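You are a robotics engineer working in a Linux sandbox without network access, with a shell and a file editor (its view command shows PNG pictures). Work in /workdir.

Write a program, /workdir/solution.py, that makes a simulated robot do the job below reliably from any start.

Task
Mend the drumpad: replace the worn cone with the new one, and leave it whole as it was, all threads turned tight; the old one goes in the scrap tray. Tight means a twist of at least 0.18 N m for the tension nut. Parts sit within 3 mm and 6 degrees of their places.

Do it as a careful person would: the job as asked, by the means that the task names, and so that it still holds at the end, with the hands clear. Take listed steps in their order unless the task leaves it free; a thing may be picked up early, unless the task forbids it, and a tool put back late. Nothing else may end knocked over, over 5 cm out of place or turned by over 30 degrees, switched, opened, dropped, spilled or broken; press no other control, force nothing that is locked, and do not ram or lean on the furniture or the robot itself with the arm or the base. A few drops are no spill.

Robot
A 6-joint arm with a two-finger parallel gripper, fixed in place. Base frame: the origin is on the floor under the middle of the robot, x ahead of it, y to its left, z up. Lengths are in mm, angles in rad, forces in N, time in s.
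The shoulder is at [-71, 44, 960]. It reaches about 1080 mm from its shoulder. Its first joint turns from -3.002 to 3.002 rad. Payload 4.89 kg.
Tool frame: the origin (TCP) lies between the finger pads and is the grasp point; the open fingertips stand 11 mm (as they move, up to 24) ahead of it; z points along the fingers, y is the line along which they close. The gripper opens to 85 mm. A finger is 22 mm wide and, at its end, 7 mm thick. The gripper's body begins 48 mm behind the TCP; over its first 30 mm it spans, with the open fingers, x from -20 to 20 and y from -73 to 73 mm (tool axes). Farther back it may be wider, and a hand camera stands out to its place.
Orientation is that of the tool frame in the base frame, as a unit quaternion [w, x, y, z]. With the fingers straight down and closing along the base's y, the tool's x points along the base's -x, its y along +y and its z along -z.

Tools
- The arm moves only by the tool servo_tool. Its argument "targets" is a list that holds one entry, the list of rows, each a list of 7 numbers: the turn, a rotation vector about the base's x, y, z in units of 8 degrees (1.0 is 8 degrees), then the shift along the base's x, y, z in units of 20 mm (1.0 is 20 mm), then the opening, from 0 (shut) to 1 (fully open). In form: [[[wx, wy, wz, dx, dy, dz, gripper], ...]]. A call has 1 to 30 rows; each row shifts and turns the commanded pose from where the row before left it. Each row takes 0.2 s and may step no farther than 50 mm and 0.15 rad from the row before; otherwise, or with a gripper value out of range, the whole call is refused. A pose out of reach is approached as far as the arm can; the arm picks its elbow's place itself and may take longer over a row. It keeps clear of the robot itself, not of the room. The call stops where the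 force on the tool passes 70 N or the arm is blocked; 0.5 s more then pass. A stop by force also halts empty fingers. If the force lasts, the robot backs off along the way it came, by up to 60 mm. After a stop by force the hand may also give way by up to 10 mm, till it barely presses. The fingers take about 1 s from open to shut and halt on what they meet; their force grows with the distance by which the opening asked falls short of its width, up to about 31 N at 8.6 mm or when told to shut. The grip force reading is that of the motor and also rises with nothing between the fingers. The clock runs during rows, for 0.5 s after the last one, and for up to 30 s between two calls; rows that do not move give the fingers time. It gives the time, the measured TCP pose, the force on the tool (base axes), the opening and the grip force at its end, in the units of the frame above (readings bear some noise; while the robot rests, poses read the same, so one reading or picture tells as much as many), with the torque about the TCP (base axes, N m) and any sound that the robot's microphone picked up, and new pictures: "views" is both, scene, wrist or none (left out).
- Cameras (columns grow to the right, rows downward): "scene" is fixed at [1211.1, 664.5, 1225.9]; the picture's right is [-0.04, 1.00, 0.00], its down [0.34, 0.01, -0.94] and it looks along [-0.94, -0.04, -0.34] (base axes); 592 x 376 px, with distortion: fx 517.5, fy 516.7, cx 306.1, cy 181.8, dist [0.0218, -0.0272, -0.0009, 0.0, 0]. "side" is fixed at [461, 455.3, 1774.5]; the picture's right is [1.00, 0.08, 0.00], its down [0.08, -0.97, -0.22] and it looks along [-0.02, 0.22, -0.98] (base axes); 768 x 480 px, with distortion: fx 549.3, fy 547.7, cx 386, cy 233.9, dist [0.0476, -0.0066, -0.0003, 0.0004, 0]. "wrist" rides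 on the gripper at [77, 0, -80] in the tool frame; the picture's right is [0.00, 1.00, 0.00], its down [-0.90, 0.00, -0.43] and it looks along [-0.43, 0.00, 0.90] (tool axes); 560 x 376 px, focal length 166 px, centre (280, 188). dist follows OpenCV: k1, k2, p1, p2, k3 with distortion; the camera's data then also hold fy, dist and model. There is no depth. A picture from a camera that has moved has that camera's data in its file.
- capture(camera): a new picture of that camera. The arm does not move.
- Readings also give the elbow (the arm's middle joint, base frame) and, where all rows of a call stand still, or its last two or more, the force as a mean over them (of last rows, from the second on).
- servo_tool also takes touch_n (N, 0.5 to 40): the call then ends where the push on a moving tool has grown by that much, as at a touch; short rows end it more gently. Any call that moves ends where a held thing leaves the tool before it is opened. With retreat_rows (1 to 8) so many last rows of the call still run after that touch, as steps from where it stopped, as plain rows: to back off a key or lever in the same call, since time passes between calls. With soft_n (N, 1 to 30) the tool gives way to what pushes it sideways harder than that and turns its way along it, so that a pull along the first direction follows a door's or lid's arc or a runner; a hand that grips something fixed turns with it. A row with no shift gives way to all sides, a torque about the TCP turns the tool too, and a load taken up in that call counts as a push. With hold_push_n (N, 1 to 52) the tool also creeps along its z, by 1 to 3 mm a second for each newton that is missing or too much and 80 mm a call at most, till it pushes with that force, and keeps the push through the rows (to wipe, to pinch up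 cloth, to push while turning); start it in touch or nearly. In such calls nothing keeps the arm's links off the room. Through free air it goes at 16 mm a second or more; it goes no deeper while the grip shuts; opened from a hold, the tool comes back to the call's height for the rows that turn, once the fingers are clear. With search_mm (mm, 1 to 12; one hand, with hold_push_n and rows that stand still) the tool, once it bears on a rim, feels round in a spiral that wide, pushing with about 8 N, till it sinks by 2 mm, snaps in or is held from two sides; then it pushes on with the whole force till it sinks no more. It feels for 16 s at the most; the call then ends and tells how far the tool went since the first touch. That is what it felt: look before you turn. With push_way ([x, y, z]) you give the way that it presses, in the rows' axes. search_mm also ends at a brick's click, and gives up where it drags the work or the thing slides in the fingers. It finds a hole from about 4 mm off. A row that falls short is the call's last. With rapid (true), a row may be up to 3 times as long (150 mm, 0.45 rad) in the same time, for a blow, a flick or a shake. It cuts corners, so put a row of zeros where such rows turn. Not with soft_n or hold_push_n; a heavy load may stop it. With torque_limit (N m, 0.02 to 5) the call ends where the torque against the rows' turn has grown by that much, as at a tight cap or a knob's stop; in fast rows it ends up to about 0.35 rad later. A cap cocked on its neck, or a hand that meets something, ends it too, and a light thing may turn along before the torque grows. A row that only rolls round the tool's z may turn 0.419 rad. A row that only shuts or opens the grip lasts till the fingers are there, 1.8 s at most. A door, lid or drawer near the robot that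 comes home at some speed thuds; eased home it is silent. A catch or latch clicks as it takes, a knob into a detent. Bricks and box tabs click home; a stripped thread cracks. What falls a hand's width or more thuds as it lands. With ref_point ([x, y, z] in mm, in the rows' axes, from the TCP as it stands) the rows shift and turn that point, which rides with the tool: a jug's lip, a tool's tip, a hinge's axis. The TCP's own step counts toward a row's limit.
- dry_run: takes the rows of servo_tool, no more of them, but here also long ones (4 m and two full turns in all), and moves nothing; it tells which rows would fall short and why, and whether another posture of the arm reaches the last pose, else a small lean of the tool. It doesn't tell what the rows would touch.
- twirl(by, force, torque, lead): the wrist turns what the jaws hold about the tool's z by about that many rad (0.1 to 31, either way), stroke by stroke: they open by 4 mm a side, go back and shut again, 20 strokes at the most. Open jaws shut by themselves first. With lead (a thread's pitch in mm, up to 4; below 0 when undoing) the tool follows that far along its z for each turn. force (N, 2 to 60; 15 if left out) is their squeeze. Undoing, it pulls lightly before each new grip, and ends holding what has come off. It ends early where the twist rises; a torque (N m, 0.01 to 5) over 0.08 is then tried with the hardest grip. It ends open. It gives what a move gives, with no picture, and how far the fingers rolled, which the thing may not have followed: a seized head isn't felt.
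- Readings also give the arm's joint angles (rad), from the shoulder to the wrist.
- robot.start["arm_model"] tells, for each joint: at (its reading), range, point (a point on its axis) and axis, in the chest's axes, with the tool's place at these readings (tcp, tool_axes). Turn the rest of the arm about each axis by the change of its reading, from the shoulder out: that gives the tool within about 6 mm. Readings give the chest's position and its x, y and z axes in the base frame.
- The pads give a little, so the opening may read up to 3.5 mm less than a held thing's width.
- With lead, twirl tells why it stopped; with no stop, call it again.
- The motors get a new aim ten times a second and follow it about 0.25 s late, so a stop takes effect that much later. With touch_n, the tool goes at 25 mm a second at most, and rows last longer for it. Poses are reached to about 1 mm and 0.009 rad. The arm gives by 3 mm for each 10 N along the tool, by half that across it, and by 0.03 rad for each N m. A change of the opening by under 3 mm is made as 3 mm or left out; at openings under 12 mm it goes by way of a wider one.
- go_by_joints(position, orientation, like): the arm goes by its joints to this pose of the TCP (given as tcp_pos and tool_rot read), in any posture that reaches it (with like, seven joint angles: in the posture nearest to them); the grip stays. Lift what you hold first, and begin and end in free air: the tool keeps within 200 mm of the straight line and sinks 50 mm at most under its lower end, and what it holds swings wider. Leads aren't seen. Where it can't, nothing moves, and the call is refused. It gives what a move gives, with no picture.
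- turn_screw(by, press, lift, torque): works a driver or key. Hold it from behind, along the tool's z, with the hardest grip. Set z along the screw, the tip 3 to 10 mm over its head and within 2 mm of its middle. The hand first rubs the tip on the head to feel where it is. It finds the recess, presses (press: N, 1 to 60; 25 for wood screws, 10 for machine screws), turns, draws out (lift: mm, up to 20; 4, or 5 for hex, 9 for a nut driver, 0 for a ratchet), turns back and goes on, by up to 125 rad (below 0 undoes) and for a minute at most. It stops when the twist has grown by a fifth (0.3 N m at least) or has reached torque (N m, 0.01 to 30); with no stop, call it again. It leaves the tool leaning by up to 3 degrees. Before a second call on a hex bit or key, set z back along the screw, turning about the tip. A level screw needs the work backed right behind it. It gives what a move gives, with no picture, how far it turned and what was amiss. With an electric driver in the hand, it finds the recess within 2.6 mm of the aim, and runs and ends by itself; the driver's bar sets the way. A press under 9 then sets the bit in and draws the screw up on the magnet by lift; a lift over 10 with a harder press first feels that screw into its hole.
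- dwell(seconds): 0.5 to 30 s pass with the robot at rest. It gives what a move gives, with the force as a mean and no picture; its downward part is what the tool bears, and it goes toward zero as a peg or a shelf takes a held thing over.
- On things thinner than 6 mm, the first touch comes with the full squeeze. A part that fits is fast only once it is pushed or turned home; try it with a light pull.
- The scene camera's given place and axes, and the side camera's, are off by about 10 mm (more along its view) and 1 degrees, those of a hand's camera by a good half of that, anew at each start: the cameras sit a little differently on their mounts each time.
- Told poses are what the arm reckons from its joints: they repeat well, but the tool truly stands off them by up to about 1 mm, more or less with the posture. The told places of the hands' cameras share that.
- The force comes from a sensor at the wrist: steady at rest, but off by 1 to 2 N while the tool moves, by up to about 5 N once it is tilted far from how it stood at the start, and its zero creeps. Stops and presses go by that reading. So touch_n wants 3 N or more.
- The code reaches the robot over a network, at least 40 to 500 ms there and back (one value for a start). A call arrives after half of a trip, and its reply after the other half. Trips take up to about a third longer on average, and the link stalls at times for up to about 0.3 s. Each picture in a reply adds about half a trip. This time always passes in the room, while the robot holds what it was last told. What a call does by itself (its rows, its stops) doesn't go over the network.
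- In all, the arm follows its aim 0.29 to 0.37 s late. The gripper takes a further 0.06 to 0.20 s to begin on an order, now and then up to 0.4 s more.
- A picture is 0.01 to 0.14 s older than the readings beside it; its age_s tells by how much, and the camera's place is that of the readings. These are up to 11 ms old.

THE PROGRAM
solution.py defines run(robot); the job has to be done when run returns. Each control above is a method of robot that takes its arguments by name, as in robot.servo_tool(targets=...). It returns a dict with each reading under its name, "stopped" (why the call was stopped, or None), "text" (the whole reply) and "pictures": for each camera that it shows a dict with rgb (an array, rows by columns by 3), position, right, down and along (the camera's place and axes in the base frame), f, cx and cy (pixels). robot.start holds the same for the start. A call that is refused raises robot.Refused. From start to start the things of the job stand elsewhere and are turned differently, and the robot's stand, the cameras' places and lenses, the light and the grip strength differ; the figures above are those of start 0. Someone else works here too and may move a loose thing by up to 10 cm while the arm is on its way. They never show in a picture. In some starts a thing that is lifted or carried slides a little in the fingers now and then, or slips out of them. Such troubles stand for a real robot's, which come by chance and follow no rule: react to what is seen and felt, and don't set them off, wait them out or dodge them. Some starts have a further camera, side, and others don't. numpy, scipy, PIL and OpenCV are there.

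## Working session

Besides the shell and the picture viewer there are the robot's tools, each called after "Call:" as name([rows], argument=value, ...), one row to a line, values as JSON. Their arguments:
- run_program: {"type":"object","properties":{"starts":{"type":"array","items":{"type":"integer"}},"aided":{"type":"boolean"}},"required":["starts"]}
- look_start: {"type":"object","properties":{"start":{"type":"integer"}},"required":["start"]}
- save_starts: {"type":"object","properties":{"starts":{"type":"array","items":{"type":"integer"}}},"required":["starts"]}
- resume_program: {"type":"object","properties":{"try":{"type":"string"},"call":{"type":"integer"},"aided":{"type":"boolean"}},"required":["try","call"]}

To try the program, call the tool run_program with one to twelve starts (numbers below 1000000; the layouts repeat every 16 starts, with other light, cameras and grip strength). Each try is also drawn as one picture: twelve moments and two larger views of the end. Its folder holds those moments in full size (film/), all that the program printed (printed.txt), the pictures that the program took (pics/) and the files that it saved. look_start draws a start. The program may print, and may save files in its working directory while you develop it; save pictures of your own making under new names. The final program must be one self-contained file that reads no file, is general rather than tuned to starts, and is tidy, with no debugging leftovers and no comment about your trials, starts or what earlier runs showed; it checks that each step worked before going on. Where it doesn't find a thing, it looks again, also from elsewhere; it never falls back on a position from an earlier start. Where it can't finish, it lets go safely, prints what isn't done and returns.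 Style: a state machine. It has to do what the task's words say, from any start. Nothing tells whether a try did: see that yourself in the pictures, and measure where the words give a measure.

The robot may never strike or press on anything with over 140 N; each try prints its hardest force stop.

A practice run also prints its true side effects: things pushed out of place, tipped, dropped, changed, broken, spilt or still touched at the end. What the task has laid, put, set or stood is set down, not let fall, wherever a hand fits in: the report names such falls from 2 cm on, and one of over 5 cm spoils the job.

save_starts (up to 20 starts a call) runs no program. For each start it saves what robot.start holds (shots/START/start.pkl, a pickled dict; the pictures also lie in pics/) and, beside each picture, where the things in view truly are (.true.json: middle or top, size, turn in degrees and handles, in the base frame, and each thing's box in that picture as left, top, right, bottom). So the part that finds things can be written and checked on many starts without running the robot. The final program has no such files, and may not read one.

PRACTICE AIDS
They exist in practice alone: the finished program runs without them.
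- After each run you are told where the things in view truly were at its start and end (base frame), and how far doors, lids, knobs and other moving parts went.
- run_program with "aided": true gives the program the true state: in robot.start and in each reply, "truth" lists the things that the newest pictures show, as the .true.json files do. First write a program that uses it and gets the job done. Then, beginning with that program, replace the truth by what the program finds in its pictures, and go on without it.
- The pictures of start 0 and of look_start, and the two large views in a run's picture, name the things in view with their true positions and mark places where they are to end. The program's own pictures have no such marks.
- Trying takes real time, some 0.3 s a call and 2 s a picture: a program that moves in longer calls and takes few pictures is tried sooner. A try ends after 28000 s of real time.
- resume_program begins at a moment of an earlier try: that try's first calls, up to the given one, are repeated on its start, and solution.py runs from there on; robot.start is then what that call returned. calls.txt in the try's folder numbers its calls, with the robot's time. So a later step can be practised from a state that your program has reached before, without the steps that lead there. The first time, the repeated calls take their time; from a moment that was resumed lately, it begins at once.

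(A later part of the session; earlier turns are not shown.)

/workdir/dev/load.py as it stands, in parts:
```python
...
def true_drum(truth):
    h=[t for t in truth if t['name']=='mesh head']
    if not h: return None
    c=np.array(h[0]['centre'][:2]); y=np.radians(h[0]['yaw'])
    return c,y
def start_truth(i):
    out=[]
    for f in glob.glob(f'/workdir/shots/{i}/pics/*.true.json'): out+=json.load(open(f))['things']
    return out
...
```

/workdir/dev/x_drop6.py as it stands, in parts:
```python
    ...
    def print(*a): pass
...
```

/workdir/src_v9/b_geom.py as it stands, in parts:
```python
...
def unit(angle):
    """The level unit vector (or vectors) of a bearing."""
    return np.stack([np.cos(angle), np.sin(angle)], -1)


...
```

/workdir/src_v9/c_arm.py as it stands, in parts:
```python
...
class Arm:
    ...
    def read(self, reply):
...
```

```bash
cd /workdir; cat runs/042_start170/notes.txt | cut -c1-170; ls runs/042_start170/pics | wc -l; cat dev/build.py
```

```text
   0 #0 > find_drum first nut
   8 #4 > measure_drum first nut
  27 #16 drum [ -2.359   0.196  -0.341  -0.002   0.004  -0.001 329.466 822.56  739.138   0.259] 1.0 1.969
  37 #20 bench 739.6 140.0 0.0 296.0 200.0 378.0
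  37 #20 first tray [266.46 613.56 739.6 ] 0.904
  37 #20 first new cone [482.96 803.81 757.6 ] 0.456
  37 #20 > undo_nut first nut
  37 #20 stroke first nut 0.2 -1.568 1.282
 222 #76 > put_aside first nut
 222 #76 aside first nut [-113.355   84.562] 0.0 0.195
 229 #77 !! put_aside Trouble('the first nut left the fingers')
 229 #77 > recover first nut
 233 #80 > search first nut
 264 #90 close [105.96 763.81 757.1 ] 3.142 0.0 0.148
 275 #96 close [335.21  996.31  750.668] 1.33 -2.386 0.172
 308 #117 close [104.46 764.81 752.4 ] 1.571 -3.695 0.202
 308 #117    TRUTH ([87.0, 778.0, 751.0], 77, -130.0) [-200.238  117.749]
 308 #117 > take_piece first nut
 308 #117 grip first nut -7.274 -0.0 1.571 28.0 [ 0.     0.    23.214]
 320 #121 !! take_piece Trouble('the grip on the first nut reads 0.0 mm')
 320 #121 > recover first nut
 325 #124 > search bench
 347 #134 close [ 349.21 1027.56  752.4 ] 1.571 -4.027 0.216
 347 #134    TRUTH ([426.0, 849.0, 817.0], 0, 45.0) [158.585 131.4  ]
 347 #134 > take_stock bench
 355 #138 confirm tray 2 [ 0.75  -0.375  0.   ] 0.924
 355 #138 confirm new cone 2 [0.    0.375 0.   ] 0.575
 355 #138 confirm first nut 2 [-0.375  0.     0.   ] 0.119
 355 #138 > search first nut
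 376 #148 close [356.46 865.81 812.  ] 1.571 1.207 0.152
 388 #154 close [263.71 586.56 756.4 ] 1.571 -1.147 0.162
 426 #178 close [108.21 764.06 757.1 ] 3.142 0.0 0.12
 450 #188 close [ 354.71 1023.56  752.4 ] 1.571 -2.356 0.207
 450 #188    TRUTH ([426.0, 849.0, 817.0], 0, 45.0) [159.663 124.685]
 450 #188 > take_piece first nut
 450 #188 > drag_piece first nut
 450 #188 drag [ 354.71 1023.56  752.4 ] -2.356 [  8.282 -30.91    0.   ] -0.68 [0. 0. 6.] 50.79
 465 #191 !! drag_piece Trouble("the fingers don't feel the first nut")
 465 #191 > recover first nut
 470 #194 > search bench
 494 #204 close [ 350.71 1019.56  752.4 ] 1.571 -2.356 0.192
 507 #210 close [300.46 604.56 752.4 ] 1.571 -1.107 0.153
 548 #236 close [104.96 765.06 752.4 ] 1.571 -3.695 0.187
 571 #246 close [ 351.96 1020.56  752.4 ] 1.571 -2.356 0.198
 582 #252 close [248.71 577.81 756.4 ] 1.571 -0.977 0.145
 605 #262 close [488.46 781.06 757.1 ] 3.142 0.0 0.106
 617 #268 close [223.21 642.31 756.4 ] 1.571 -1.077 0.198
 640 #278 close [223.71 641.81 756.4 ] 1.571 -1.117 0.195
 652 #284 close [ 354.21 1023.56  752.4 ] 1.571 -2.356 0.211
 652 #284    TRUTH ([426.0, 849.0, 817.0], 0, 45.0) [159.308 125.038]
 652 #284 > take_stock bench
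 659 #288 confirm tray 2 [ 0.375 -0.375  0.   ] 0.937
 659 #288 confirm new cone 2 [0.375 0.375 0.   ] 0.568
 659 #288 confirm first nut 2 [ 1.125 -3.375  0.   ] 0.128
 659 #288 > take_piece first nut
 659 #288 > drag_piece first nut
 659 #288 drag [ 354.21 1023.56  752.4 ] -2.356 [  8.282 -30.91    0.   ] -0.68 [0. 0. 6.] 50.79
 677 #291 !! drag_piece Trouble("the fingers don't feel the first nut")
 677 #291 > recover first nut
 682 #294 > search bench
 707 #304 close [355.71 866.31 812.  ] 1.571 1.147 0.156
 717 #310 close [ 354.46 1022.81  752.4 ] 1.571 -2.386 0.195
 752 #332 close [105.21 766.06 752.4 ] 1.571 -3.635 0.197
 762 #338 close [163.46 808.56 752.4 ] 1.571 -0.725 0.109
 772 #344 close [188.96 835.81 752.4 ] 1.571 -0.755 0.111
 795 #354 close [ 357.96  1028.31   750.668] 1.33 -2.256 0.213
 795 #354    TRUTH ([426.0, 849.0, 817.0], 0, 45.0) [165.317 125.76 ]
 795 #354 > take_stock bench
 803 #358 confirm tray 2 [-1.125  0.75   0.   ] 0.948
 803 #358 confirm new cone 2 [0. 0. 0.] 0.574
 803 #358 confirm first nut 2 [-2.25 -6.    0.  ] 0.152
 803 #358 > search first nut
 825 #368 close [ 353.21 1022.06  752.4 ] 1.571 -2.356 0.207
 825 #368    TRUTH ([426.0, 849.0, 817.0], 0, 45.0) [157.542 124.679]
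 825 #368 > take_piece first nut
 825 #368 > drag_piece first nut
 825 #368 drag [ 353.21 1022.06  752.4 ] -2.356 [ 22.627 -22.627   0.   ] -0.68 [0. 0. 6.] 50.79
 844 #373 !! drag_piece Trouble("the fingers don't feel the first nut")
 844 #373 > recover first nut
 849 #376 > search bench
 874 #386 close [356.46 865.81 812.  ] 1.571 1.187 0.151
 884 #392 close [ 349.46  1031.06   750.668] 1.33 -3.767 0.223
 884 #392    TRUTH ([426.0, 849.0, 817.0], 0, 45.0) [161.231 133.705]
 884 #392 > take_stock bench
 892 #396 confirm tray 2 [-0.375 -0.375  0.   ] 0.941
 892 #396 confirm new cone 2 [0. 0. 0.] 0.574
 892 #396 confirm first nut 2 [-2.25  3.75  0.  ] 0.106
 892 #396 > search first nut
 914 #406 close [355.21 866.56 812.  ] 1.571 1.177 0.15
 924 #412 close [ 355.46 1024.06  752.4 ] 1.571 -2.356 0.214
 924 #412    TRUTH ([426.0, 849.0, 817.0], 0, 45.0) [160.547 124.51 ]
 924 #412 > take_piece first nut
 924 #412 > drag_piece first nut
 924 #412 drag [ 355.46 1024.06  752.4 ] -2.356 [  8.282 -30.91    0.   ] -0.68 [0. 0. 6.] 50.79
 943 #416 !! drag_piece Trouble("the fingers don't feel the first nut")
 943 #416 > recover first nut
 948 #419 > search bench
 972 #429 close [ 353.71 1022.06  752.4 ] 1.571 -2.356 0.201
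 972 #429    TRUTH ([426.0, 849.0, 817.0], 0, 45.0) [157.896 124.327]
 972 #429 > take_stock bench
 981 #433 confirm tray 2 [ 0.    -0.375  0.   ] 0.936
 981 #433 confirm new cone 2 [0. 0. 0.] 0.564
 981 #433 confirm first nut 2 [ 0.    -3.375  0.   ] 0.132
 981 #433 > take_piece first nut
 981 #433 > drag_piece first nut
 981 #433 drag [ 353.71 1022.06  752.4 ] -2.356 [ 22.627 -22.627   0.   ] -0.68 [0. 0. 6.] 50.79
1000 #438 !! drag_piece Trouble("the fingers don't feel the first nut")
1000 #438 > recover first nut
1005 #441 > search bench
1030 #451 close [355.21 866.06 812.  ] 1.571 1.147 0.152
1040 #457 close [ 354.21 1022.81  752.4 ] 1.571 -2.356 0.206
1040 #457    TRUTH ([426.0, 849.0, 817.0], 0, 45.0) [158.779 124.506]
1040 #457 > take_stock bench
1048 #461 confirm tray 2 [ 0.    -0.375  0.   ] 0.927
1048 #461 confirm new cone 2 [0. 0. 0.] 0.555
1048 #461 confirm first nut 2 [ 1.875 -1.5    0.   ] 0.141
1048 #461 > take_piece first nut
1048 #461 > drag_piece first nut
1048 #461 drag [ 354.21 1022.81  752.4 ] -2.356 [ 22.627 -22.627   0.   ] -0.68 [0. 0. 6.] 50.79
1066 #464 !! drag_piece Trouble("the fingers don't feel the first nut")
1066 #464 > recover first nut
1070 #467 > search bench
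1094 #477 close [356.96 865.56 812.  ] 1.571 1.217 0.151
1104 #483 close [ 348.71  1032.06   750.668] 1.33 -3.917 0.222
1104 #483    TRUTH ([426.0, 849.0, 817.0], 0, 45.0) [161.404 134.942]
1104 #483 > take_stock bench
1113 #487 confirm tray 2 [ 0.375 -0.375  0.   ] 0.943
1113 #487 confirm new cone 2 [0. 0. 0.] 0.57
1113 #487 confirm first nut 2 [-2.625  1.875  0.   ] 0.151
1113 #487 > take_piece first nut
1113 #487 !! take_piece Trouble('the hand has no room at the first nut')
1113 #487 > recover first nut
1118 #490 > search bench
1139 #500 close [356.21 865.56 812.  ] 1.571 1.207 0.156
1151 #506 close [ 354.46 1022.56  752.4 ] 1.571 -2.356 0.209
1187 #529 close [106.96 763.06 757.1 ] 3.142 0.0 0.126
1198 #535 close [179.71 831.06 752.4 ] 1.571 -0.785 0.132
1222 #545 close [ 355.96  1026.31   750.668] 1.33 -2.286 0.204
1234 #551 close [257.46 583.56 756.4 ] 1.571 -1.117 0.158
1256 #561 close [221.96 640.81 756.4 ] 1.571 -1.077 0.183
1268 #567 close [277.71 555.81 752.4 ] 1.571 -1.117 0.218
1268 #567    TRUTH ([304.0, 726.0, 817.0], 0, 45.0) [-224.822 -152.606]
1268 #567 > take_stock bench
1276 #571 confirm tray 2 [-0.375  0.     0.   ] 0.935
1276 #571 confirm new cone 2 [0.75  0.375 0.   ] 0.459
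1276 #571 confirm first nut 1 [ 6. -6.  0.] 0.105
1276 #571 > search first nut
1299 #581 close [512.21 748.56 752.4 ] 1.571 -0.887 0.125
1309 #587 close [394.96 741.81 752.4 ] 1.571 -2.256 0.142
1347 #609 close [105.46 765.81 752.4 ] 1.571 -3.665 0.174
1358 #615 close [179.21  772.06  750.668] 1.33 -4.029 0.105
1368 #621 close [199.21 844.56 752.4 ] 1.571 -0.785 0.139
1390 #631 close [ 359.46  1030.06   750.668] 1.33 -2.256 0.209
1401 #637 close [258.96 584.31 756.4 ] 1.571 -1.117 0.157
1425 #647 close [223.21 642.06 756.4 ] 1.571 -1.087 0.196
1436 #653 close [277.71 556.31 752.4 ] 1.571 -1.107 0.237
1436 #653    TRUTH ([304.0, 726.0, 817.0], 0, 45.0) [-224.469 -152.252]
1436 #653 > take_piece first nut
1436 #653 grip first nut 2.634 -0.84 1.571 46.0 [ 0.     0.    28.269]
1445 #658 !! take_piece Trouble('the grip on the first nut reads 0.0 mm')
1445 #658 > recover first nut
1450 #661 > search bench
1475 #671 close [425.21 718.31 752.4 ] 1.571 -3.303 0.102
1486 #677 close [483.96  784.06  750.668] 1.33 -0.262 0.141
1524 #701 close [106.21 763.56 757.1 ] 3.142 0.0 0.151
1535 #707 close [190.96  784.06  750.668] 1.33 -4.089 0.129
1546 #713 close [490.21 784.06 757.1 ] 3.142 0.0 0.138
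1570 #723 close [ 347.96  1031.31   750.668] 1.33 -3.927 0.207
1582 #729 close [258.46 584.06 756.4 ] 1.571 -1.117 0.154
1604 #739 close [223.21 641.81 756.4 ] 1.571 -1.087 0.204
1604 #739    TRUTH ([304.0, 726.0, 817.0], 0, 45.0) [-202.804  -53.201]
1604 #739 > take_stock bench
1613 #743 confirm tray 2 [ 0.    -0.375  0.   ] 0.915
1613 #743 confirm new cone 2 [1.125 0.75  0.   ] 0.467
1613 #743 confirm first nut 1 [2.625 2.25  0.   ] 0.121
1613 #743 > take_piece first nut
1613 #743 > drag_piece first nut
1613 #743 drag [223.21 641.81 756.4 ] -1.087 [28.33  14.879  0.   ] -0.0 [0. 0. 6.] 53.1
1630 #746 !! drag_piece Trouble("the fingers don't feel the first nut")
1630 #746 > recover first nut
1635 #749 > search bench
1659 #759 close [ 353.21 1021.06  752.4 ] 1.571 -2.356 0.195
1671 #765 close [267.96 588.56 756.4 ] 1.571 -1.117 0.177
1710 #790 close [105.46 765.81 752.4 ] 1.571 -3.635 0.175
1722 #796 close [180.46  770.81  750.668] 1.33 -4.059 0.124
1734 #802 close [369.71 688.56 752.4 ] 1.571 -0.847 0.104
1758 #812 close [ 359.96  1029.81   750.668] 1.33 -2.256 0.227
1770 #818 close [248.46 577.56 756.4 ] 1.571 -0.987 0.151
1793 #828 close [219.46 628.56 756.4 ] 1.571 -2.688 0.143
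1803 #834 close [222.96  632.31  754.668] 1.33 -2.75 0.126
1826 #844 close [220.96 641.56 752.4 ] 1.571 -1.047 0.205
1826 #844    TRUTH ([304.0, 726.0, 817.0], 0, 45.0) [-204.575  -51.791]
1826 #844 > take_stock bench
1834 #848 confirm tray 2 [-1.125  0.375  0.   ] 0.922
1834 #848 confirm new cone 2 [1.125 0.75  0.   ] 0.481
1834 #848 > take_piece first nut
1834 #848 grip first nut -23.528 -0.0 1.571 28.0 [ 0.     0.    23.214]
1855 #858 !! take_piece Trouble('the grip on the first nut reads 0.0 mm')
1855 #858 > recover first nut
1860 #861 > search bench
1883 #871 close [288.71 598.81 756.4 ] 1.571 -1.117 0.167
1896 #877 close [263.21 886.81 752.4 ] 1.571 -0.615 0.113
1930 #897 close [105.96 763.06 757.1 ] 3.142 0.0 0.121
1952 #907 close [258.21 584.06 756.4 ] 1.571 -1.147 0.154
1964 #913 close [265.71 888.56 752.4 ] 1.571 -0.947 0.135
1987 #923 close [221.96 641.56 756.4 ] 1.571 -1.047 0.198
1998 #929 close [295.71 565.56 752.4 ] 1.571 -1.047 0.19
2021 #939 close [222.71 641.81 756.4 ] 1.571 -1.047 0.201
2032 #945 close [ 367.96 1060.06  752.4 ] 1.571 -0.755 0.25
2032 #945    TRUTH ([426.0, 849.0, 817.0], 0, 45.0) [194.799 141.216]
2032 #945 > take_stock bench
2040 #949 confirm tray 2 [-1.125  0.375  0.   ] 0.956
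2040 #949 confirm new cone 2 [-0.375  0.375  0.   ] 0.583
2040 #949 confirm first nut 2 [-2.25 -6.    0.  ] 0.145
2040 #949 > search first nut
2061 #959 close [ 369.21 1063.06  752.4 ] 1.571 -0.785 0.262
2061 #959    TRUTH ([426.0, 849.0, 817.0], 0, 45.0) [197.801 142.461]
2061 #959 > take_piece first nut
2061 #959 !! take_piece Trouble('the hand has no room at the first nut')
2061 #959 > recover first nut
2066 #962 > search bench
2088 #972 close [106.46 764.56 757.1 ] 3.142 0.0 0.136
2099 #978 close [260.46 585.06 756.4 ] 1.571 -1.117 0.17
2137 #1002 close [105.46 767.06 757.1 ] 3.142 0.0 0.147
2160 #1012 close [ 359.21 1051.56  752.4 ] 1.571 -0.884 0.221
2160 #1012    TRUTH ([426.0, 849.0, 817.0], 0, 45.0) [182.601 141.361]
2160 #1012 > take_stock bench
2168 #1016 confirm tray 2 [-0.375 -0.75   0.   ] 0.931
2168 #1016 confirm new cone 2 [0.    0.375 0.   ] 0.584
2168 #1016 confirm first nut 2 [ 1.5 -1.5  0. ] 0.132
2168 #1016 > take_piece first nut
2168 #1016 !! take_piece Trouble('the hand has no room at the first nut')
2168 #1016 > recover first nut
2173 #1019 > search bench
2195 #1029 close [355.96 865.81 812.  ] 1.571 1.207 0.141
2206 #1035 close [292.71  645.06  750.668] 1.33 0.332 0.108
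2249 #1061 close [106.46 763.81 757.1 ] 3.142 0.0 0.124
2271 #1071 close [ 358.71 1051.06  752.4 ] 1.571 -0.884 0.219
2282 #1077 close [257.21 583.56 756.4 ] 1.571 -1.117 0.151
2304 #1087 close [311.21 566.06 757.1 ] 3.142 0.0 0.18
2317 #1093 close [ 371.46 1064.81  752.4 ] 1.571 -0.685 0.224
2339 #1103 close [222.46 641.81 752.4 ] 1.571 -1.117 0.177
2351 #1109 close [487.21 783.06 757.1 ] 3.142 0.0 0.113
2363 #1115 close [ 363.78  1052.432  750.668] 1.33 -0.654 0.186
2373 #1121 close [319.611 983.785 752.4  ] 1.571 -3.957 0.169
2384 #1127 close [318.478 982.637 752.4  ] 1.571 -0.654 0.152
2395 #1133 close [363.64  897.545 750.668] 1.33 -1.894 0.112
2409 #1139 close [238.736 916.713 750.668] 1.33 -3.897 0.149
2421 #1145 close [479.017 815.307 757.1  ] 3.142 0.0 0.096
2433 #1151 close [190.936 840.646 752.4  ] 1.571 -0.885 0.117
2443 #1157 close [177.594 841.636 750.668] 1.33 -3.937 0.132
2455 #1163 close [396.526 735.666 750.668] 1.33 -0.384 0.161
2469 #1169 close [226.876 744.626 750.668] 1.33 0.1 0.144
2480 #1175 close [417.804 755.988 750.668] 1.33 -0.715 0.146
2494 #1181 close [105.175 765.99  752.4  ] 1.571 -3.665 0.196
2505 #1187 close [286.377 744.409 757.1  ] 0.0 0.0 0.134
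2505 #1187 > search bench
2528 #1197 close [486.96 782.31 752.4 ] 1.571 -0.1 0.142
2540 #1203 close [ 373.46 1066.56  752.4 ] 1.571 -0.785 0.265
2540 #1203    TRUTH ([426.0, 849.0, 817.0], 0, 45.0) [203.283 141.944]
2540 #1203 > take_stock bench
2548 #1207 confirm tray 2 [-0.375 -0.375  0.   ] 0.949
2548 #1207 confirm new cone 2 [0.    0.375 0.   ] 0.579
2548 #1207 confirm first nut 2 [4.875 0.    0.   ] 0.115
2548 #1207 > search first nut
2568 #1217 close [356.46 865.81 812.  ] 1.571 1.177 0.143
2579 #1223 close [ 353.46 1021.81  752.4 ] 1.571 -2.386 0.2
2579 #1223    TRUTH ([426.0, 849.0, 817.0], 0, 45.0) [157.542 124.326]
2579 #1223 > take_piece first nut
2579 #1223 > drag_piece first nut
2579 #1223 drag [ 353.46 1021.81  752.4 ] -2.386 [ 21.939 -23.296   0.   ] -0.68 [0. 0. 6.] 50.79
2598 #1228 !! drag_piece Trouble("the fingers don't feel the first nut")
2598 #1228 > recover first nut
2604 #1231 > search bench
2628 #1241 close [105.71 766.31 752.4 ] 1.571 -3.605 0.188
2640 #1247 close [ 348.96  1032.06   750.668] 1.33 -3.897 0.203
2640 #1247    TRUTH ([426.0, 849.0, 817.0], 0, 45.0) [161.582 134.766]
2640 #1247 > take_stock bench
2648 #1251 confirm tray 2 [-0.375 -0.75   0.   ] 0.911
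2648 #1251 confirm new cone 2 [-0.375  0.375  0.   ] 0.569
2648 #1251 confirm first nut 2 [-3.     1.875  0.   ] 0.152
2648 #1251 > take_piece first nut
2648 #1251 !! take_piece Trouble('the hand has no room at the first nut')
2648 #1251 > recover first nut
2653 #1254 > search bench
2674 #1264 close [105.96 766.81 752.4 ] 1.571 -3.595 0.183
2686 #1270 close [356.46 865.56 812.  ] 1.571 1.177 0.148
2731 #1302 close [105.21 763.81 757.1 ] 3.142 0.0 0.144
2743 #1308 close [187.96  851.31  750.668] 1.33 -3.967 0.143
2754 #1314 close [197.96  791.81  750.668] 1.33 -3.829 0.13
2776 #1324 close [282.46 595.81 756.4 ] 1.571 -1.107 0.161
2787 #1330 close [ 98.71  774.06  750.668] 1.33 -0.554 0.169
2812 #1340 close [244.46  610.31  754.668] 1.33 -4.129 0.178
2824 #1346 close [ 369.71 1063.31  752.4 ] 1.571 -0.785 0.257
2824 #1346    TRUTH ([426.0, 849.0, 817.0], 0, 45.0) [198.332 142.285]
2824 #1346 > take_stock bench
2832 #1350 confirm tray 2 [0. 0. 0.] 0.946
2832 #1350 confirm new cone 2 [0.    0.375 0.   ] 0.583
2832 #1350 confirm first nut 2 [6.   0.75 0.  ] 0.114
2832 #1350 > search first nut
2853 #1360 close [ 369.46 1063.31  752.4 ] 1.571 -0.785 0.248
2853 #1360    TRUTH ([426.0, 849.0, 817.0], 0, 45.0) [198.155 142.462]
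2853 #1360 > take_piece first nut
2853 #1360 !! take_piece Trouble('the hand has no room at the first nut')
2853 #1360 > give_up first nut
1132
import sys,glob,pickle,base64,re
# usage: build.py [final | resume RUN STATE [NTH]] [+extra.py]
src=''.join(open(f).read() for f in sorted(glob.glob('/workdir/src/*.py')))
args=[a for a in sys.argv[1:] if not a.startswith('+')]; extra=''.join(open(a[1:]).read() for a in sys.argv[1:] if a.startswith('+'))
if args[:1]==['final']:
    src=re.sub(r'\n *self\.note\(.*','',src); src=re.sub(r'\n    def note\(self.*\n.*\n','',src)
    open('/workdir/solution.py','w').write(src); sys.exit()
job=src[src.index('class Job'):]
states=sorted(set(re.findall(r'"(\w+)"',job))&set(re.findall(r'def (\w+)\(self\)',job)))
tail=open('/workdir/dev/tail.py').read()+'STATES=%r\n'%states
if args[:1]==['resume']:
    start,log,marks=pickle.load(open(f'/workdir/runs/{args[1]}/log.pkl','rb'))
    m=[m for m in marks if m[0]==args[2]][int(args[3]) if len(args)>3 else 0]
    n=sum(1 for l in open(f'/workdir/runs/{args[1]}/calls.txt') if l[:1].isdigit())-len(log)
    print('resume at call',m[1]+n)
    tail+='import base64\nRESUME=(%r,base64.b64decode(%r),%r)\n'%(m[0],base64.b64encode(m[2]),start['arm_model'])
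open('/workdir/solution.py','w').write(src+tail+extra)
```

View /workdir/runs/042_start170/film.png

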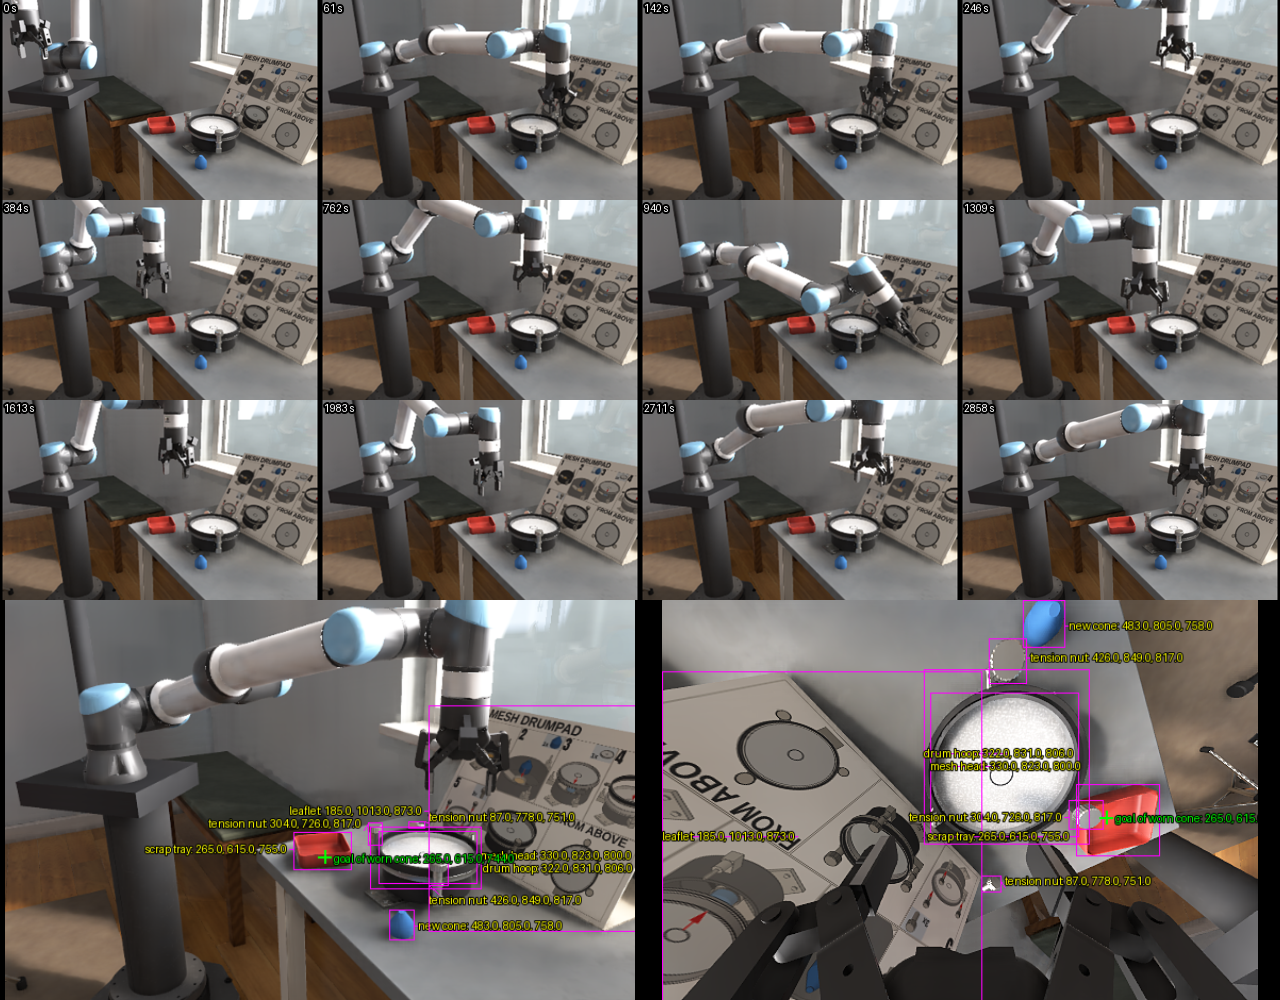

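```bash
cd /workdir; ls runs/042_start170/pics | grep -E '^(08[4-9]|090|11[0-9]|12[0-1])' ; sed -n 110,125p runs/042_start170/calls.txt | cut -c1-200; cat dev/tail.py; ls dev
```

```text
1101_wrist.json
1101_wrist.png
1103_wrist.json
1103_wrist.png
1105_wrist.json
1105_wrist.png
1107_wrist.json
1107_wrist.png
1113_wrist.json
1113_wrist.png
1115_wrist.json
1115_wrist.png
1121_wrist.json
1121_wrist.png
1123_wrist.json
1123_wrist.png
1125_wrist.json
1125_wrist.png
1127_wrist.json
1127_wrist.png
1129_wrist.json
1129_wrist.png
112_wrist.json
112_wrist.png
1131_wrist.json
1131_wrist.png
1133_wrist.json
1133_wrist.png
1135_wrist.json
1135_wrist.png
1137_wrist.json
1137_wrist.png
1139_wrist.json
1139_wrist.png
1141_wrist.json
1141_wrist.png
1143_wrist.json
1143_wrist.png
1145_wrist.json
1145_wrist.png
1147_wrist.json
1147_wrist.png
1149_wrist.json
1149_wrist.png
114_wrist.json
114_wrist.png
1151_wrist.json
1151_wrist.png
1153_wrist.json
1153_wrist.png
1155_wrist.json
1155_wrist.png
1157_wrist.json
1157_wrist.png
1159_wrist.json
1159_wrist.png
1161_wrist.json
1161_wrist.png
1164_wrist.json
1164_wrist.png
1166_wrist.json
1166_wrist.png
1168_wrist.json
1168_wrist.png
1170_wrist.json
1170_wrist.png
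1172_wrist.json
1172_wrist.png
1174_wrist.json
1174_wrist.png
1176_wrist.json
1176_wrist.png
1178_wrist.json
1178_wrist.png
117_wrist.json
117_wrist.png
1180_wrist.json
1180_wrist.png
1182_wrist.json
1182_wrist.png
1184_wrist.json
1184_wrist.png
1186_wrist.json
1186_wrist.png
1188_wrist.json
1188_wrist.png
1190_wrist.json
1190_wrist.png
1192_wrist.json
1192_wrist.png
1194_wrist.json
1194_wrist.png
1196_wrist.json
1196_wrist.png
1198_wrist.json
1198_wrist.png
119_wrist.json
119_wrist.png
1200_wrist.json
1200_wrist.png
1202_wrist.json
1202_wrist.png
1204_wrist.json
1204_wrist.png
1206_wrist.json
1206_wrist.png
1208_wrist.json
1208_wrist.png
1210_wrist.json
1210_wrist.png
1212_wrist.json
1212_wrist.png
1214_wrist.json
1214_wrist.png
1216_wrist.json
1216_wrist.png
1218_wrist.json
1218_wrist.png
121_wrist.json
121_wrist.png
110 297.9 s servo_tool
111 298.1 s capture
112 300.3 s servo_tool
113 300.4 s capture
114 304.5 s servo_tool
115 304.6 s capture
116 308.5 s servo_tool
117 308.6 s capture
118 316.1 s servo_tool
119 317.1 s servo_tool
120 319.0 s servo_tool
121 320.4 s servo_tool
122 321.6 s servo_tool
123 323.0 s servo_tool
124 325.2 s servo_tool
125 327.6 s servo_tool


# ---- development only
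import pickle, traceback, io, sys as _sys
np.set_printoptions(suppress=True, precision=3, linewidth=220)
class Recorder:
    def __init__(s, robot): s._r=robot; s.Refused=robot.Refused; s.start=robot.start; s.log=[]
    def __getattr__(s, name):
        f=getattr(s._r,name)
        def call(**k):
            o=f(**k)
            s.log.append((name,k,{a:(b if a!='pictures' else {c:{e:g for e,g in d.items() if e!='rgb'} for c,d in b.items()}) for a,b in o.items()}))
            return o
        return call
def _plain(o):
    if isinstance(o,(Thing,Bench)): return ('@obj',type(o).__name__,_plain(o.__dict__))
    if isinstance(o,dict): return {k:_plain(v) for k,v in o.items()}
    if isinstance(o,list): return [_plain(v) for v in o]
    return o
def _fancy(o):
    if isinstance(o,tuple) and len(o)==3 and isinstance(o[0],str) and o[0]=='@obj':
        c=globals()[o[1]]; x=c.__new__(c); x.__dict__.update(_fancy(o[2])); return x
    if isinstance(o,dict): return {k:_fancy(v) for k,v in o.items()}
    if isinstance(o,list): return [_fancy(v) for v in o]
    return o
def snapshot(job):
    d={k:v for k,v in job.__dict__.items() if k not in ('robot','arm','first_view','first_looks') and not callable(v)}
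    return pickle.dumps((_plain(d),None,{k:v for k,v in job.arm.__dict__.items() if k not in('robot','reply')}))
def restore(job,blob):
    d,b,a=pickle.loads(blob); job.__dict__.update(_fancy(d)); job.arm.__dict__.update(a)
RESUME=None
def HOOK(job): pass
def run(robot):
    rec=Recorder(robot); marks=[]; lines=[]
    if RESUME and 'arm_model' not in rec.start: rec.start=dict(rec.start,arm_model=RESUME[2])
    job=Job(rec)
    def note(*what):
        lines.append('%4.0f #%d '%(job.arm.reply['clock'],len(rec.log))+' '.join(str(np.round(w,3)) if not isinstance(w,(str,bool,np.bool_,type(None))) else str(w) for w in what))
    job.note=note
    if RESUME: restore(job,RESUME[1])
    HOOK(job)
    for name in STATES:
        def wrapped(name=name,f=getattr(job,name)):
            if name!='choose': marks.append((name,len(rec.log),snapshot(job))); note('>',name,job.errands[0][0] if job.errands else '')
            try: return f()
            except Trouble as e: note('!!',name,repr(e)); raise
            except Exception as e: note('!!!',name,traceback.format_exc()); raise
        setattr(job,name,wrapped)
    try:
        job.work(*RESUME[:1]) if RESUME else job.work()
    finally:
        pickle.dump((dict(rec.start,pictures={}),rec.log,marks),open('log.pkl','wb')); open('notes.txt','w').write('\n'.join(lines)+'\n')
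def print(*a,**k):
    if "hard to get" in str(a[0]): return
    if not str(a[0]).startswith('Trouble'): _sys.stdout.write(' '.join(map(str,a))[:90]+'\n')
build.py
c1.py
c2.py
c3.py
calls.py
collect.py
d1.py
e1.py
e2.py
e3.py
e4.py
e5.py
e6.py
e7.py
edit1.py
edit10.py
edit11.py
edit12.py
edit13.py
edit2.py
edit3.py
edit4.py
edit5.py
edit6.py
edit7.py
edit8.py
edit9.py
f1.py
fits.pkl
l1.py
l2.py
lib.py
lint.py
load.py
mk8.py
mont.py
n.py
plan.py
plan2.py
plan3.py
plan4.py
plan5.py
plan6.py
plan7.py
plan8.py
poses.pkl
q.py
r1.py
r10.py
r11.py
r2.py
r3.py
r4.py
r5.py
r6.py
r7.py
r8.py
r9.py
rings.pkl
s1.py
src_v1
sub.py
t1.py
t10.py
t2.py
t3.py
t4.py
t5.py
t6.py
t7.py
t8.py
t9.py
tail.py
v1.py
v2.py
v3.py
v4.py
w1.py
x_cycle.py
x_drop.py
x_drop2.py
x_drop3.py
x_drop4.py
x_drop5.py
x_drop6.py
x_evidence.py
x_torque.py
x_torque2.py
```

```bash
cd /workdir; cat dev/load.py dev/lib.py | head -80; python - <<'E'
import cv2,numpy as np
ims=[cv2.resize(cv2.imread(f'runs/042_start170/pics/{n}_wrist.png'),None,fx=1.5,fy=1.5,interpolation=cv2.INTER_CUBIC) for n in ('112','114','117','119') if cv2.imread(f'runs/042_start170/pics/{n}_wrist.png') is not None]
print(len(ims))
cv2.imwrite('v/a.png',np.vstack([np.hstack(ims[:2]),np.hstack(ims[2:4])]))
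E
ls runs/042_start170/pics | grep png | sort -n | head -40 | tr '\n' ' '
```

```text
import glob,pickle,json,numpy as np,cv2,time
np.set_printoptions(suppress=True,precision=2,linewidth=200)
for f in sorted(glob.glob('/workdir/src/*.py')): exec(compile(open(f).read(),f,'exec'))
def true_drum(truth):
    h=[t for t in truth if t['name']=='mesh head']
    if not h: return None
    c=np.array(h[0]['centre'][:2]); y=np.radians(h[0]['yaw'])
    return c,y
def start_truth(i):
    out=[]
    for f in glob.glob(f'/workdir/shots/{i}/pics/*.true.json'): out+=json.load(open(f))['things']
    return out
def pic_of(path):
    j=json.load(open(path.replace('.png','.json'))); 
    d={k:(np.array(v) if isinstance(v,list) else v) for k,v in j.items()}
    d['rgb']=cv2.imread(path)[...,::-1].copy(); return d
def sheet(ims,cols,out='/workdir/v/a.png'):
    ims=[np.ascontiguousarray(i if i.ndim==3 else np.dstack([i]*3)).clip(0,255).astype(np.uint8) for i in ims]
    h=max(i.shape[0] for i in ims); w=max(i.shape[1] for i in ims)
    ims=[cv2.copyMakeBorder(i,0,h-i.shape[0]+2,0,w-i.shape[1]+2,0) for i in ims]
    while len(ims)%cols: ims.append(np.zeros_like(ims[0]))
    cv2.imwrite(out,np.vstack([np.hstack(ims[i:i+cols]) for i in range(0,len(ims),cols)])[...,::-1])
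def label(im,t):
    im=np.ascontiguousarray(im if im.ndim==3 else np.dstack([im]*3)).clip(0,255).astype(np.uint8); cv2.putText(im,str(t),(3,12),0,0.45,(0,255,0),1); return im
def run_log(run):
    run=glob.glob(f'/workdir/runs/*{run}')[-1]
    s,log,marks=pickle.load(open(run+'/log.pkl','rb'))
    files=sorted(glob.glob(run+'/pics/*_wrist.png'),key=lambda f:int(f.split('/')[-1].split('_')[0]))[1:]
    caps=[i for i,(n,k,o) in enumerate(log) if n=='capture' and k['camera']=='wrist']
    return run,s,log,marks,dict(zip(caps,files))
def run_view(R,i,mount=None):
    run,s,log,marks,files=R
    w=[o['width'] for n,k,o in log[:i] if 'width' in o][-1]
    if mount is None: mount=pickle.loads(marks[-1][2])[0]['mount']
    p=dict(log[i][2]['pictures']['wrist'],rgb=cv2.imread(files[i])[...,::-1].copy())
    return View(p,mount,w)
def run_bench(R,n=-1):
    b=Bench.__new__(Bench); b.__dict__.update(pickle.loads(R[3][n][2])[1]); return b
def zoom(view,centre,curves=(),half=40,k=5):
    c=view.pixels(np.asarray(centre,float)); o=np.round(c-half).astype(int)
    M=np.array([[k,0,-o[0]*k+k/2-.5],[0,k,-o[1]*k+k/2-.5]],float)
    im=cv2.warpAffine(view.rgb,M,(2*half*k,2*half*k),flags=cv2.INTER_CUBIC).clip(0,255).astype(np.uint8)
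    for pts,col in curves:
        for q in (view.pixels(pts)-o)*k+k/2-.5: cv2.circle(im,tuple(np.round(q).astype(int)),1,col,-1)
    return im
exec(open('/workdir/dev/tail.py').read().split('RESUME=None')[0].replace('np.set_printoptions','dict'))
def run_job(R,call):
    m=[m for m in R[3] if m[1]<=call][-1]
    class Rr: pass
    r=Rr(); r.start=R[1]; j=Job(r); restore(j,m[2]); j.note=lambda *a:None; return j
def view_at(R,i):
    return run_view(R,i,_fancy(pickle.loads(R[3][-1][2])[0])['mount'])
def truth_at(R,i,name):
    return [t for t in R[2][i][2]['truth'] if name in t['name'] and 'centre' in t]
import numpy as np, cv2, pickle
from scipy.spatial.transform import Rotation as Rot
np.set_printoptions(suppress=True,precision=3,linewidth=200)
def quat_R(q): return Rot.from_quat([q[1],q[2],q[3],q[0]]).as_matrix()
def Rz(a): return Rot.from_rotvec([0,0,a]).as_matrix()
def down(psi, lean=0.0, lean_dir=0.0):
    R=Rz(psi)@np.diag([1.,-1,-1])
    ax=np.array([np.sin(lean_dir),-np.cos(lean_dir),0])
    return Rot.from_rotvec(ax*lean).as_matrix()@R
class Arm:
    def __init__(s,robot):
        s.r=robot; s.take(robot.start); s.g=min(1,s.last['width']/85); s.sync()
    def sync(s): s.p=s.mp.copy(); s.R=s.mR.copy()
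    def take(s,o):
        s.last=o; s.mp=np.array(o['tcp_pos'],float); s.mR=quat_R(o['tool_rot']); s.q=o['joint angles']; s.F=np.array(o['wrist_force']); s.T=np.array(o['wrist_torque']); return o
    def show(s,tag):
        o=s.last
        print(tag,'t',o['clock'],'p',o['tcp_pos'],'e',np.round(s.mp-s.p,1),np.round(1000*Rot.from_matrix(s.mR@s.R.T).as_rotvec()),'F',o['wrist_force'],'T',o['wrist_torque'],'w',o['width'],o['finger_force'],'q6',o['joint angles'][-1],(o['stopped'] or '')[:70], o.get('sound',''))
    def rows(s,p=None,R=None,g=None,step=30,astep=0.14,still=0,n=None):
        p=s.p if p is None else np.array(p,float); R=s.R if R is None else R
        if g is not None: s.g=g
        d=p-s.p; w=Rot.from_matrix(R@s.R.T).as_rotvec()
        n=n or max(1,int(np.ceil(max(np.linalg.norm(d)/step,np.linalg.norm(w)/astep))))
        return [list(w/n/np.radians(8))+list(d/n/20)+[s.g]]*n+[[0]*6+[s.g]]*still
    def send(s,rows,**k):
        rows=[[float(v) for v in r] for r in rows]
4
000_scene.png 000_side.png 000_wrist.png 005_wrist.png 007_wrist.png 010_wrist.png 012_wrist.png 015_wrist.png 017_wrist.png 020_wrist.png 109_wrist.png 112_wrist.png 114_wrist.png 117_wrist.png 119_wrist.png 121_wrist.png 123_wrist.png 126_wrist.png 129_wrist.png 132_wrist.png 135_wrist.png 138_wrist.png 140_wrist.png 142_wrist.png 144_wrist.png 146_wrist.png 149_wrist.png 159_wrist.png 161_wrist.png 163_wrist.png 166_wrist.png 168_wrist.png 170_wrist.png 172_wrist.png 174_wrist.png 177_wrist.png 179_wrist.png 181_wrist.png 183_wrist.png 185_wrist.png 
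```

View /workdir/v/a.png

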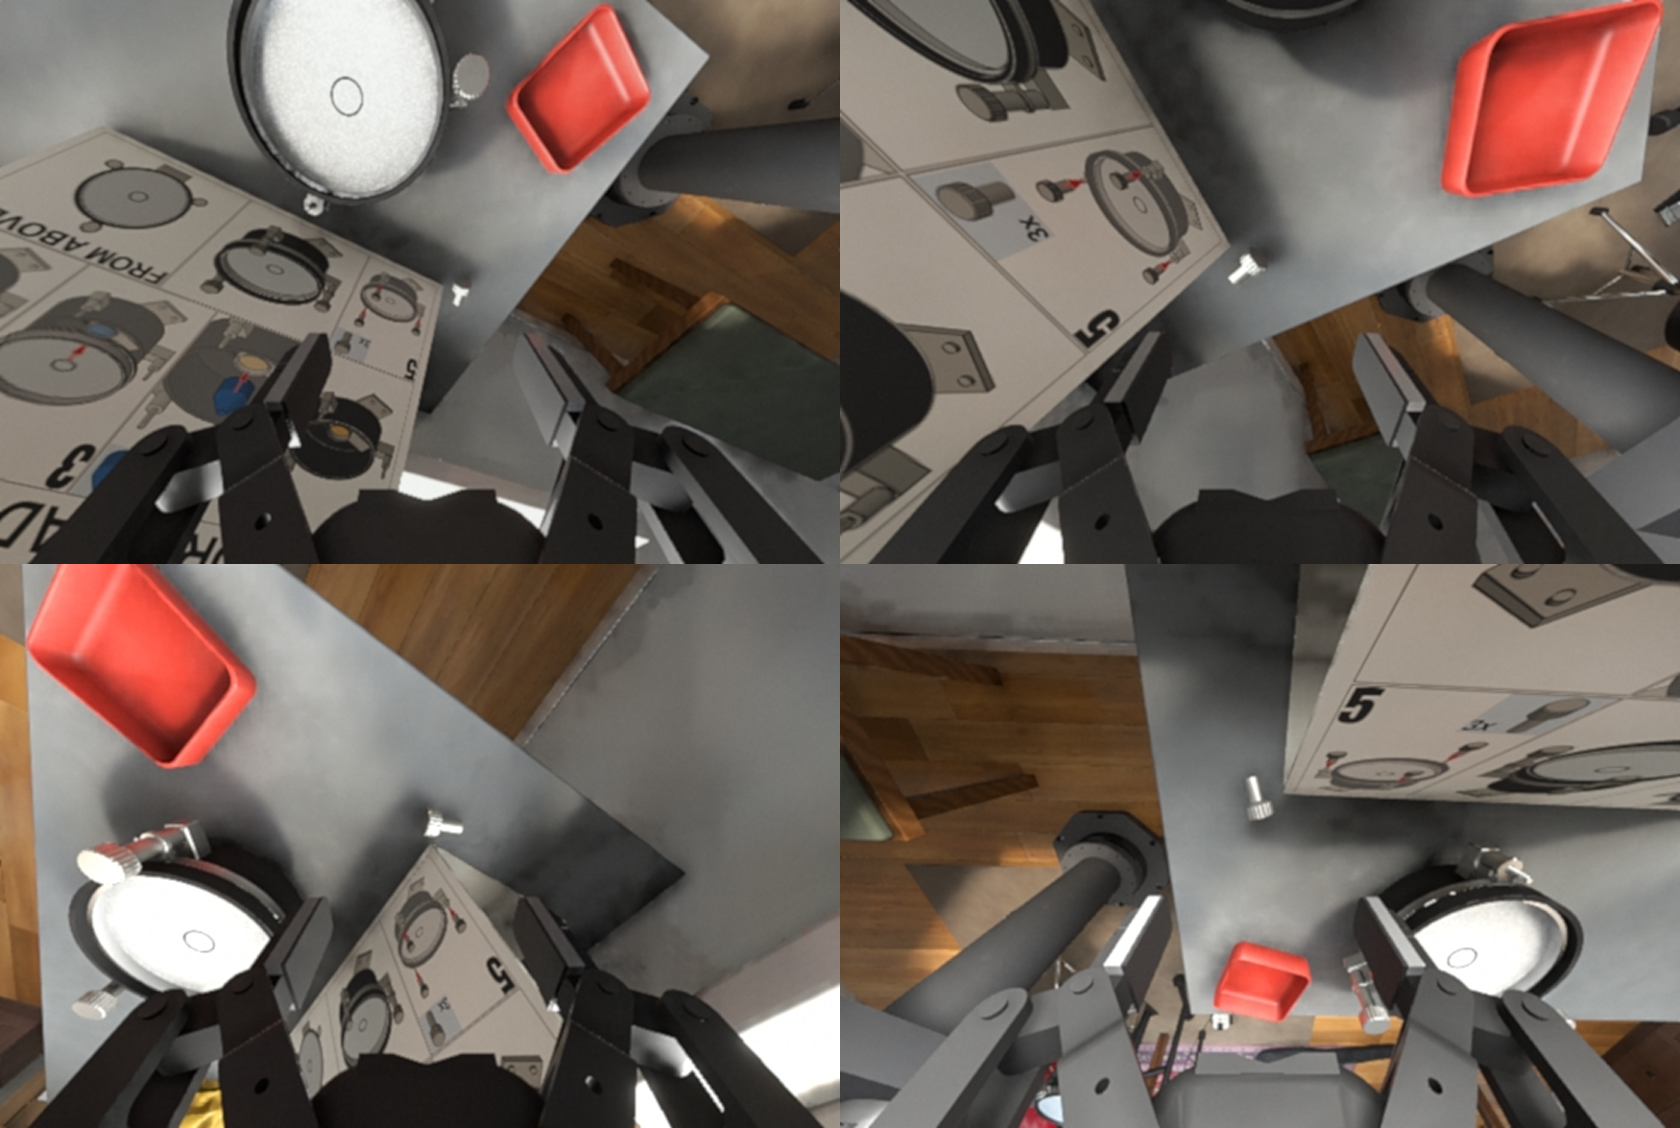

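```bash
cd /workdir; ls shots | tr '\n' ' '; python - <<'E'
exec(open('dev/load.py').read())
import os
for i in sorted(map(int,os.listdir('shots')))[:32]:
    T=start_truth(i); c,y=true_drum(T)
    L=[t for t in T if t['name']=='leaflet']
    if not L: print(i,'none'); continue
    L=L[0]; fr=np.array([unit(y),unit(y+np.pi/2)]).T
    print(i,np.round((np.array(L['centre'][:2])-c)@fr),L['centre'][2],L.get('size'),L['yaw']-np.degrees(y),{k:v for k,v in L.items() if k not in('name','centre','size','yaw','box')})
E
```

```text
0 1 10 11 12 13 14 15 16 17 18 19 2 20 21 22 23 24 25 26 27 28 29 3 30 31 32 33 34 35 36 37 38 39 4 40 41 42 43 44 45 46 47 5 6 7 8 9 0 none
1 none
2 none
3 none
4 none
5 [-16. 264.] 873.0 [420.0, 193.0, 265.0] 4.0 {'tilt': 0, 'foot_top_z': [740.0, 1005.0]}
6 none
7 none
8 [-47. 257.] 873.0 [420.0, 193.0, 265.0] -1.0 {'tilt': 0, 'foot_top_z': [740.0, 1005.0]}
9 none
10 none
11 [-83. 251.] 873.0 [420.0, 193.0, 265.0] 1.0 {'tilt': 0, 'foot_top_z': [740.0, 1005.0]}
12 none
13 [-80. 224.] 873.0 [420.0, 193.0, 265.0] 0.0 {'tilt': 0, 'foot_top_z': [740.0, 1005.0]}
14 none
15 [-78. 270.] 873.0 [420.0, 193.0, 265.0] 2.0 {'tilt': 0, 'foot_top_z': [740.0, 1005.0]}
16 none
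17 none
18 [-38. 252.] 873.0 [420.0, 193.0, 265.0] 0.0 {'tilt': 0, 'foot_top_z': [740.0, 1005.0]}
19 none
20 none
21 none
22 none
23 none
24 [-47. 257.] 873.0 [420.0, 193.0, 265.0] -1.0 {'tilt': 0, 'foot_top_z': [740.0, 1005.0]}
25 none
26 none
27 [-83. 251.] 873.0 [420.0, 193.0, 265.0] 1.0 {'tilt': 0, 'foot_top_z': [740.0, 1005.0]}
28 none
29 none
30 none
31 [-78. 270.] 873.0 [420.0, 193.0, 265.0] 2.0 {'tilt': 0, 'foot_top_z': [740.0, 1005.0]}
```

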